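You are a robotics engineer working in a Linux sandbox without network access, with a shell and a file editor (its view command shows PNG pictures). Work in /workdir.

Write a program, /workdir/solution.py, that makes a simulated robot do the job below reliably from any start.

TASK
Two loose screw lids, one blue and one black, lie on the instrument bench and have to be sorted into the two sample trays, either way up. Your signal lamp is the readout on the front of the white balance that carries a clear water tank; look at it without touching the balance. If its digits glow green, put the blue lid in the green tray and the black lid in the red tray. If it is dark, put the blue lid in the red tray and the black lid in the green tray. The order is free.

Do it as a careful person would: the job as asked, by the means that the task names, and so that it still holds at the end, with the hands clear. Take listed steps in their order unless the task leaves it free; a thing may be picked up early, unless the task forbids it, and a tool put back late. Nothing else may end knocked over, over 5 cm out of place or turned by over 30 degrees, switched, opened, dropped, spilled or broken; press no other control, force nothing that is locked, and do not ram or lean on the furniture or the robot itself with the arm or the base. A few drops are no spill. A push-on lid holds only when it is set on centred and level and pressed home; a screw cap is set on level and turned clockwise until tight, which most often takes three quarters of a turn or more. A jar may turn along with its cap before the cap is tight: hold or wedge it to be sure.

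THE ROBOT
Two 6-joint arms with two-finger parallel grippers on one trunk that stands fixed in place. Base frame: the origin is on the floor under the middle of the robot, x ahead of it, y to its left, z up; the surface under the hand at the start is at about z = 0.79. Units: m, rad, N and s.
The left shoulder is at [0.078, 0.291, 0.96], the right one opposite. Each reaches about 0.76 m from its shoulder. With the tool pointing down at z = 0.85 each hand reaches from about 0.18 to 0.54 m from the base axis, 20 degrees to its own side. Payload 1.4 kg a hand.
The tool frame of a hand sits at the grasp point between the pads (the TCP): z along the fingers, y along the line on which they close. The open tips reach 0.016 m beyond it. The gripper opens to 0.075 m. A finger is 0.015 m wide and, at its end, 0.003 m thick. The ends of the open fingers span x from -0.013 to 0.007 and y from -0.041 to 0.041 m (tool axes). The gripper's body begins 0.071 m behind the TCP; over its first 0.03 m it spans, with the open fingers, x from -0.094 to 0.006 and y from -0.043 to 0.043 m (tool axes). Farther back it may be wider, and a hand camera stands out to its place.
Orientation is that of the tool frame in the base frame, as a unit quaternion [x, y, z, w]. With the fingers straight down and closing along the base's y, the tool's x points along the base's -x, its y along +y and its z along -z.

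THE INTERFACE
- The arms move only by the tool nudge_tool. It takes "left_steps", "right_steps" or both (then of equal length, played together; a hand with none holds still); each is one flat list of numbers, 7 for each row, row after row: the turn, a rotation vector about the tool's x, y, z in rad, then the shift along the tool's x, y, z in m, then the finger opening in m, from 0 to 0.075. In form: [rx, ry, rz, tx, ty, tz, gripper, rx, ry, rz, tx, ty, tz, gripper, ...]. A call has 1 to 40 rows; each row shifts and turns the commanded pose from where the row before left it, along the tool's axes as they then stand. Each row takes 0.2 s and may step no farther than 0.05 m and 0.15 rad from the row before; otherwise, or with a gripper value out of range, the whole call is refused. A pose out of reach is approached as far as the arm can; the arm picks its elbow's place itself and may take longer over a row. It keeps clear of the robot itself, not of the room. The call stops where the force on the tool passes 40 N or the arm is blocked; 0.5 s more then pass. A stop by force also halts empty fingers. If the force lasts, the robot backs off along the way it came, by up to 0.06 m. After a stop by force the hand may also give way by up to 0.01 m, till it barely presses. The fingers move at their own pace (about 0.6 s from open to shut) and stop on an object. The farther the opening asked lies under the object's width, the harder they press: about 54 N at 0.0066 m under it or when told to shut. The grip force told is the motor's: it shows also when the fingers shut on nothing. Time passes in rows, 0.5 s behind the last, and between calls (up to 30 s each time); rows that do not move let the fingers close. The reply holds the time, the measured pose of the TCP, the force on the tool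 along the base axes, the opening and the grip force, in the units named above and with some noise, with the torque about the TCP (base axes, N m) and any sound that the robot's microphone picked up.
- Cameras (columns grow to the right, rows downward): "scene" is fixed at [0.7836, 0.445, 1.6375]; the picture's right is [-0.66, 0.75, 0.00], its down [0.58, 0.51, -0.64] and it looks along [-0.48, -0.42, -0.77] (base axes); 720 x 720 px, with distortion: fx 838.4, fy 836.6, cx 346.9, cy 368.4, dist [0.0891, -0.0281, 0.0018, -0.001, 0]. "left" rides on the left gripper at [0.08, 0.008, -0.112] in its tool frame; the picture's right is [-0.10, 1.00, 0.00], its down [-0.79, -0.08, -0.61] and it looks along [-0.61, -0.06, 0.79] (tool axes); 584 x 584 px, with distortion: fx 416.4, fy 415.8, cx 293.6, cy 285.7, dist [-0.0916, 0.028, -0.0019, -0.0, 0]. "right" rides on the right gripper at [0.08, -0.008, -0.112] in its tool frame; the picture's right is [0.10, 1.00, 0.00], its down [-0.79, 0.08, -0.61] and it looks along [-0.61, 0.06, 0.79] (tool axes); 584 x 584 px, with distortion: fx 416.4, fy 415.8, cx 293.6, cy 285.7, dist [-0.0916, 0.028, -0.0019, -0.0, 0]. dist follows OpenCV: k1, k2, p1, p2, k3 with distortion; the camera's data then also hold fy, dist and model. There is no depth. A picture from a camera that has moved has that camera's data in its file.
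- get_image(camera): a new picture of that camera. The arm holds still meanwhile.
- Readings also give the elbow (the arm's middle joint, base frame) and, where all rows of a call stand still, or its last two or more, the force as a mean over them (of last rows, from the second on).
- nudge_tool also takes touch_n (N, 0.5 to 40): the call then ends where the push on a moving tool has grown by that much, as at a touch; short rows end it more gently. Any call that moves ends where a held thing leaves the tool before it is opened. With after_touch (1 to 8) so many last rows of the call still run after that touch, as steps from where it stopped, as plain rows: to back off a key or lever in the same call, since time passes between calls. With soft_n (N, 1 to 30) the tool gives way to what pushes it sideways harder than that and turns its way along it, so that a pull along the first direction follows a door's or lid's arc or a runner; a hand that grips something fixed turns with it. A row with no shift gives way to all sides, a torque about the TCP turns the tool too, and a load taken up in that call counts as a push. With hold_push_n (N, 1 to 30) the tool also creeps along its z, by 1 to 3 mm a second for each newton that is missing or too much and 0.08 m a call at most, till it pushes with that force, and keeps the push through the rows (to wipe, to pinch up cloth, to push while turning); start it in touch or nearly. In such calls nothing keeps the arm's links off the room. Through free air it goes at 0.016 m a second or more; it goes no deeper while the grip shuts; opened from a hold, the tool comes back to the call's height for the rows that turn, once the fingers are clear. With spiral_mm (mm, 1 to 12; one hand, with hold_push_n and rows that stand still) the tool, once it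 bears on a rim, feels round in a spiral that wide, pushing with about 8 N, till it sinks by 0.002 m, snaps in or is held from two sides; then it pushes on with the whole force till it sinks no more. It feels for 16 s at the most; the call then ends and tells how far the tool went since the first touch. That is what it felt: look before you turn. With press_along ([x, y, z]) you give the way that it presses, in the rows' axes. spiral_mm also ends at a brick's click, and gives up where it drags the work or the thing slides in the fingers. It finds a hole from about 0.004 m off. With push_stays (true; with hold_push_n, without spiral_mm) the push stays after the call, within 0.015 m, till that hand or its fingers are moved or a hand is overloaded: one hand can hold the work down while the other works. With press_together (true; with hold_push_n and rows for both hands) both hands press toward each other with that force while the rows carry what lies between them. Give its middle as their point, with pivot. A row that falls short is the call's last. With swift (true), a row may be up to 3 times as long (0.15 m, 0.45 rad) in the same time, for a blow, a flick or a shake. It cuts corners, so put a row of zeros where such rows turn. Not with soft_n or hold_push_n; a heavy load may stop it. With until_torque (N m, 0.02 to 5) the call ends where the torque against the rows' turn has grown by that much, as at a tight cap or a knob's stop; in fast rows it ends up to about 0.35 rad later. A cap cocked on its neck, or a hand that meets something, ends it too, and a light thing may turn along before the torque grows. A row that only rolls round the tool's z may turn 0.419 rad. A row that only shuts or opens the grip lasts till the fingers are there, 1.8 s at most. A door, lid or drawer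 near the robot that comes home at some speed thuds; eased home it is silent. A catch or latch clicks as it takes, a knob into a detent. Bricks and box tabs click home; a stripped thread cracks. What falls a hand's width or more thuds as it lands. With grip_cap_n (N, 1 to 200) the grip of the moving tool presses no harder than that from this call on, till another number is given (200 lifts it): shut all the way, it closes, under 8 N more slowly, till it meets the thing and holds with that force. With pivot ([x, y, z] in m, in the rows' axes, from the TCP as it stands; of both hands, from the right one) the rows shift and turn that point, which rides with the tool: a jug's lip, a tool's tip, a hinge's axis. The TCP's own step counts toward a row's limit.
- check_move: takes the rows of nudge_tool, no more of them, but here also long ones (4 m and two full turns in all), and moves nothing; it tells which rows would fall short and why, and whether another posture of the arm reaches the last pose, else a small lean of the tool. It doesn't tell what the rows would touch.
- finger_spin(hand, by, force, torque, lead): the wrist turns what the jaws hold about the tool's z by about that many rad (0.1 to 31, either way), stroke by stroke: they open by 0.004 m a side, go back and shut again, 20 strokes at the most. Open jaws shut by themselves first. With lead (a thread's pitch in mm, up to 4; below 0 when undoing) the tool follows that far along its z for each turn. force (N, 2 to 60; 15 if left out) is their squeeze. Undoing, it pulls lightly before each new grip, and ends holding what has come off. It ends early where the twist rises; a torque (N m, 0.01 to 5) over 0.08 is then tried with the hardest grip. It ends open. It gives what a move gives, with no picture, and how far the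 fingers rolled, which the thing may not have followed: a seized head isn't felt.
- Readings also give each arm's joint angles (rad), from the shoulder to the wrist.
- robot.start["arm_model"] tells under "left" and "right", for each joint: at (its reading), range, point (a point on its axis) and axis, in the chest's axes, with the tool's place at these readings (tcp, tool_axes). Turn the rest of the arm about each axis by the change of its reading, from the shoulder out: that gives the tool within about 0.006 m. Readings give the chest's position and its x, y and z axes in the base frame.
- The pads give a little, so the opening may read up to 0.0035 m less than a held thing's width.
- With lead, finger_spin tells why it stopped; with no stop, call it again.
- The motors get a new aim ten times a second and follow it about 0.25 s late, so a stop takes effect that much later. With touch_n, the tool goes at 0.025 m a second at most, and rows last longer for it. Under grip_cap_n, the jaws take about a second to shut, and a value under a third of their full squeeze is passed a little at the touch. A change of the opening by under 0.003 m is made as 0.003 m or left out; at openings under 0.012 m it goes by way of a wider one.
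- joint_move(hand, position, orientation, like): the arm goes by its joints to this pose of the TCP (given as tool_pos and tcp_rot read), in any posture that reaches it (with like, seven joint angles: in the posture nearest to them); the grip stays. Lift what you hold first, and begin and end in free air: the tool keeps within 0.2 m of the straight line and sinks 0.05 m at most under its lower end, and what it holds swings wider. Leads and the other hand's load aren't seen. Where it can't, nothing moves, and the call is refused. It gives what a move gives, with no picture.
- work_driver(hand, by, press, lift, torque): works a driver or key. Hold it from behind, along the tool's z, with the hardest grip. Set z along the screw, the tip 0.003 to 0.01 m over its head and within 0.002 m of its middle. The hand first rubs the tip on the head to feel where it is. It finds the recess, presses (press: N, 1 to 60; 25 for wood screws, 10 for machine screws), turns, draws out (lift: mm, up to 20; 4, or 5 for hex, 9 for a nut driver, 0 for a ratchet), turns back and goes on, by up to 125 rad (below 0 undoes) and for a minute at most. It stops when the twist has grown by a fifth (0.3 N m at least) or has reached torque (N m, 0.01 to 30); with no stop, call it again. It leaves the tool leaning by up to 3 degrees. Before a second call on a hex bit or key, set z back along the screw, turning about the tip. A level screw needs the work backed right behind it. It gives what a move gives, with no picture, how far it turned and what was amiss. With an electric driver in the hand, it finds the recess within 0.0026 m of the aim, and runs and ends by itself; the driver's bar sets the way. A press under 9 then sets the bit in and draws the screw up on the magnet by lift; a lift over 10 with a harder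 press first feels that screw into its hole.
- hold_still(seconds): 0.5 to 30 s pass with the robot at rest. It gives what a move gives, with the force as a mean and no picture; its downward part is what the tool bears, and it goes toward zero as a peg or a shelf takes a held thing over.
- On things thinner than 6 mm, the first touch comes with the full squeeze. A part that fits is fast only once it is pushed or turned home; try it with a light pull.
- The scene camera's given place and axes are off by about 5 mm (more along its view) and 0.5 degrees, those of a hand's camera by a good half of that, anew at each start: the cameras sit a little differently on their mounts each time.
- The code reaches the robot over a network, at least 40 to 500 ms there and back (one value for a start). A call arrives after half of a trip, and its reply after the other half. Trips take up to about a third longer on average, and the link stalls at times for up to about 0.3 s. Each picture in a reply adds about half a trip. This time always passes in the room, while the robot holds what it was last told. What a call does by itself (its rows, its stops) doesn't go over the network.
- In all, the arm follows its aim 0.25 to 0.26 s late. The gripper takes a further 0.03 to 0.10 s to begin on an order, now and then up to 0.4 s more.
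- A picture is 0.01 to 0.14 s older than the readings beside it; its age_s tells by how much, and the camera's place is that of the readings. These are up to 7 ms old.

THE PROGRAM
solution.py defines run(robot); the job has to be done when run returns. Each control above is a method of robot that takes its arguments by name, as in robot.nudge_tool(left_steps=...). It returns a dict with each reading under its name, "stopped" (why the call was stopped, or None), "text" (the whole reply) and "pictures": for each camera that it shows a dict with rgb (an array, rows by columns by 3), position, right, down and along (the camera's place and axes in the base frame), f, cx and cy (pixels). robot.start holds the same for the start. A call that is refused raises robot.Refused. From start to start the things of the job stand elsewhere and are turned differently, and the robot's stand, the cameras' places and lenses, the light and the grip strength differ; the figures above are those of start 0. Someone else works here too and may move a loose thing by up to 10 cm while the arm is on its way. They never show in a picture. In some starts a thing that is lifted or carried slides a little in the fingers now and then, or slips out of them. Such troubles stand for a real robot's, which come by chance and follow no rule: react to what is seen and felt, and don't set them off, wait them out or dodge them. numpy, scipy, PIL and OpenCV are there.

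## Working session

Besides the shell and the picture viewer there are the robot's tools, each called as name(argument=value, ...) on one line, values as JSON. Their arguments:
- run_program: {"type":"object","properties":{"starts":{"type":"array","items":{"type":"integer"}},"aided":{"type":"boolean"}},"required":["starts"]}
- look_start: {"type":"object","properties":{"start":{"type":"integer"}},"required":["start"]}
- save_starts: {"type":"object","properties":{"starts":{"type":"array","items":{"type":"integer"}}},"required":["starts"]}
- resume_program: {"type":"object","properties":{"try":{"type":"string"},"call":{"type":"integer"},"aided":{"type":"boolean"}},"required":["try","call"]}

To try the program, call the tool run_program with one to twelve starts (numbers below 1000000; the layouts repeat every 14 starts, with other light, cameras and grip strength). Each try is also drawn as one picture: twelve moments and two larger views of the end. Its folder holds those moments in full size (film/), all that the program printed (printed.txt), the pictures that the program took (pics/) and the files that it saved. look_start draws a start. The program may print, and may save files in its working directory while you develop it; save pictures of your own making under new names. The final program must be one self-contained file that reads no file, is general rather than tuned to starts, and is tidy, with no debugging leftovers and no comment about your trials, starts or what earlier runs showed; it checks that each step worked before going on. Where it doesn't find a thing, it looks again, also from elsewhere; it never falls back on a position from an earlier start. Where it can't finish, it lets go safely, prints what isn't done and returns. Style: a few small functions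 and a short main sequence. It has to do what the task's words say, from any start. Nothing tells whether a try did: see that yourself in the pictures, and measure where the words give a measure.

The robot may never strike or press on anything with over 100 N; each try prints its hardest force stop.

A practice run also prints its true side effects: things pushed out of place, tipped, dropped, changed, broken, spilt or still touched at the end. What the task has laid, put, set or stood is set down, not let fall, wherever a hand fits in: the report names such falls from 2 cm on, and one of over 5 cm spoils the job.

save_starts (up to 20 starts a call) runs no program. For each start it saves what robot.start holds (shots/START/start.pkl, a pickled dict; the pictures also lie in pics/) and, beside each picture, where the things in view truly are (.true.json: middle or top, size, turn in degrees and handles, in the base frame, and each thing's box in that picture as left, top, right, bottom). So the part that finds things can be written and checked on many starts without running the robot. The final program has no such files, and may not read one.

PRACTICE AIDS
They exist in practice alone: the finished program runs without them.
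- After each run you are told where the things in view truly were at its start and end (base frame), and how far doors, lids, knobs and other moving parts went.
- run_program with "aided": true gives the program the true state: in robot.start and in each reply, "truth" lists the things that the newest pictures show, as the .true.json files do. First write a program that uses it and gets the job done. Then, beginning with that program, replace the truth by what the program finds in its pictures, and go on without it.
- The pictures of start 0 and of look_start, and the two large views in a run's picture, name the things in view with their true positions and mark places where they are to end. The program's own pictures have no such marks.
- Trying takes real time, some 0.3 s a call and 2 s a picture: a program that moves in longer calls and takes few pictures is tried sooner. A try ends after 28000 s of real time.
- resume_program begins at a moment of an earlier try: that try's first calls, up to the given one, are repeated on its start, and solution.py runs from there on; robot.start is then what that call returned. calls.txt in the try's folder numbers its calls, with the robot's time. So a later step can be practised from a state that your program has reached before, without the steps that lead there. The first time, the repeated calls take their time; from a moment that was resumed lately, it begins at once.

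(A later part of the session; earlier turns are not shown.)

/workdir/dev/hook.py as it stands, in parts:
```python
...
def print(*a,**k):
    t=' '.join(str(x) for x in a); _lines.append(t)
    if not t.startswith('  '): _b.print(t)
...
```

```bash
cd /workdir; cmp solution.py dev/main.py && echo final=main; ls runs/029_start313/film | tail -4; python - <<'E'
import glob,cv2,numpy as np
T=[]
for d in sorted(glob.glob('runs/02[89]_start3*')):
    s=sorted(glob.glob(d+'/pics/*_scene.png'))[-1]; r=sorted(glob.glob(d+'/pics/*_right.png'))[-1]
    a=cv2.resize(cv2.imread(s),(260,260),interpolation=cv2.INTER_AREA); b=cv2.resize(cv2.imread(r)[40:340,0:390],(130,100),interpolation=cv2.INTER_AREA)
    a[:100,130:]=b; cv2.putText(a,d[-3:],(4,18),0,0.6,(0,255,255),2); T.append(a)
T+=[T[0]*0]*(-len(T)%5)
cv2.imwrite('dev/m.png',np.vstack([np.hstack(T[i:i+5]) for i in range(0,len(T),5)]))
E
grep -n "#" solution.py | grep -i -E "start|trial|try |tries|run " 
```

```text
final=main
08_90s.png
09_101s.png
10_114s.png
11_114s.png
377:        self.fallen = {}  # lids that have left the fingers, and the tries left at taking them up again
379:        self.vain_tries = {hand: 0 for hand in ARM_BASE}  # at a lid, since that hand last lifted one
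```

View /workdir/dev/m.png

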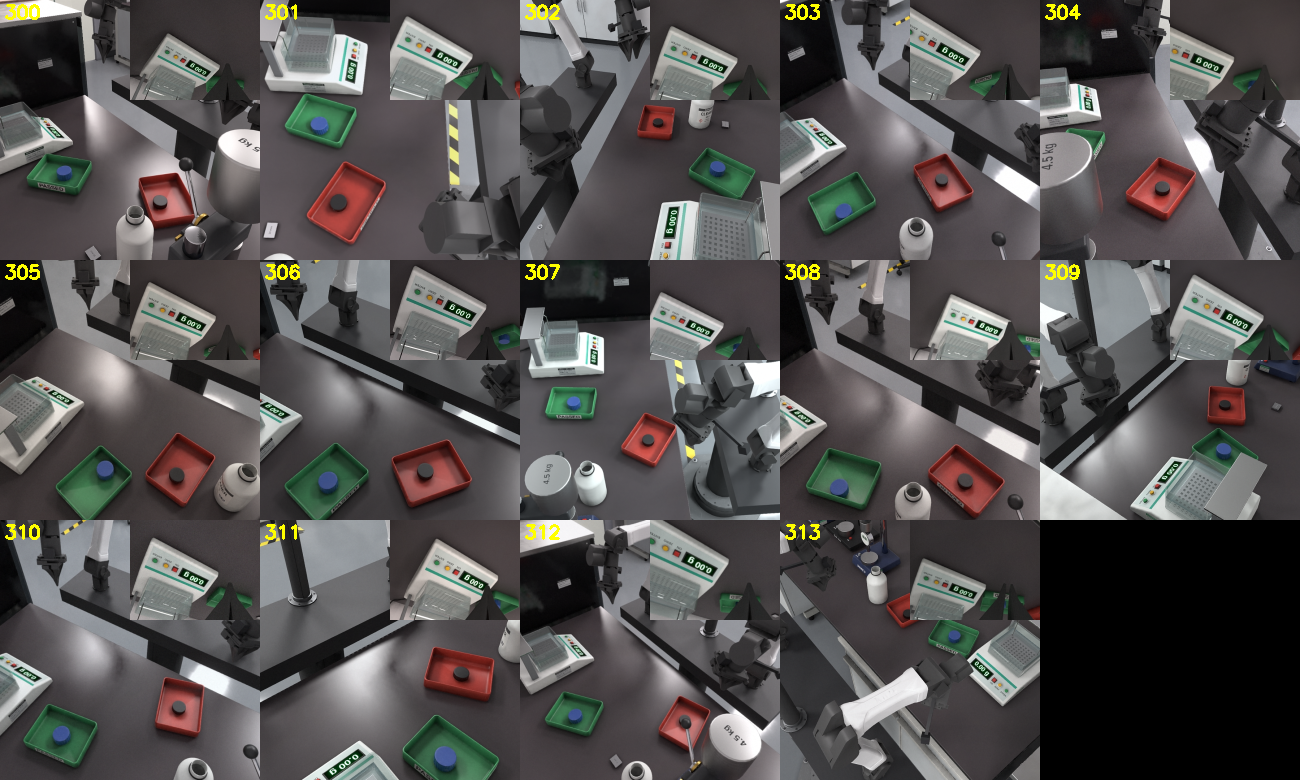

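```bash
cd /workdir && cmp solution.py dev/main.py && echo identical && python3 -c "import ast;ast.parse(open('solution.py').read());print('parses')" && wc -l solution.py && grep -nE "open\(|pickle|truth|imread|imwrite|np\.load|\.save" solution.py; echo "grep rc $?"
```

```text
identical
parses
801 solution.py
grep rc 1
```

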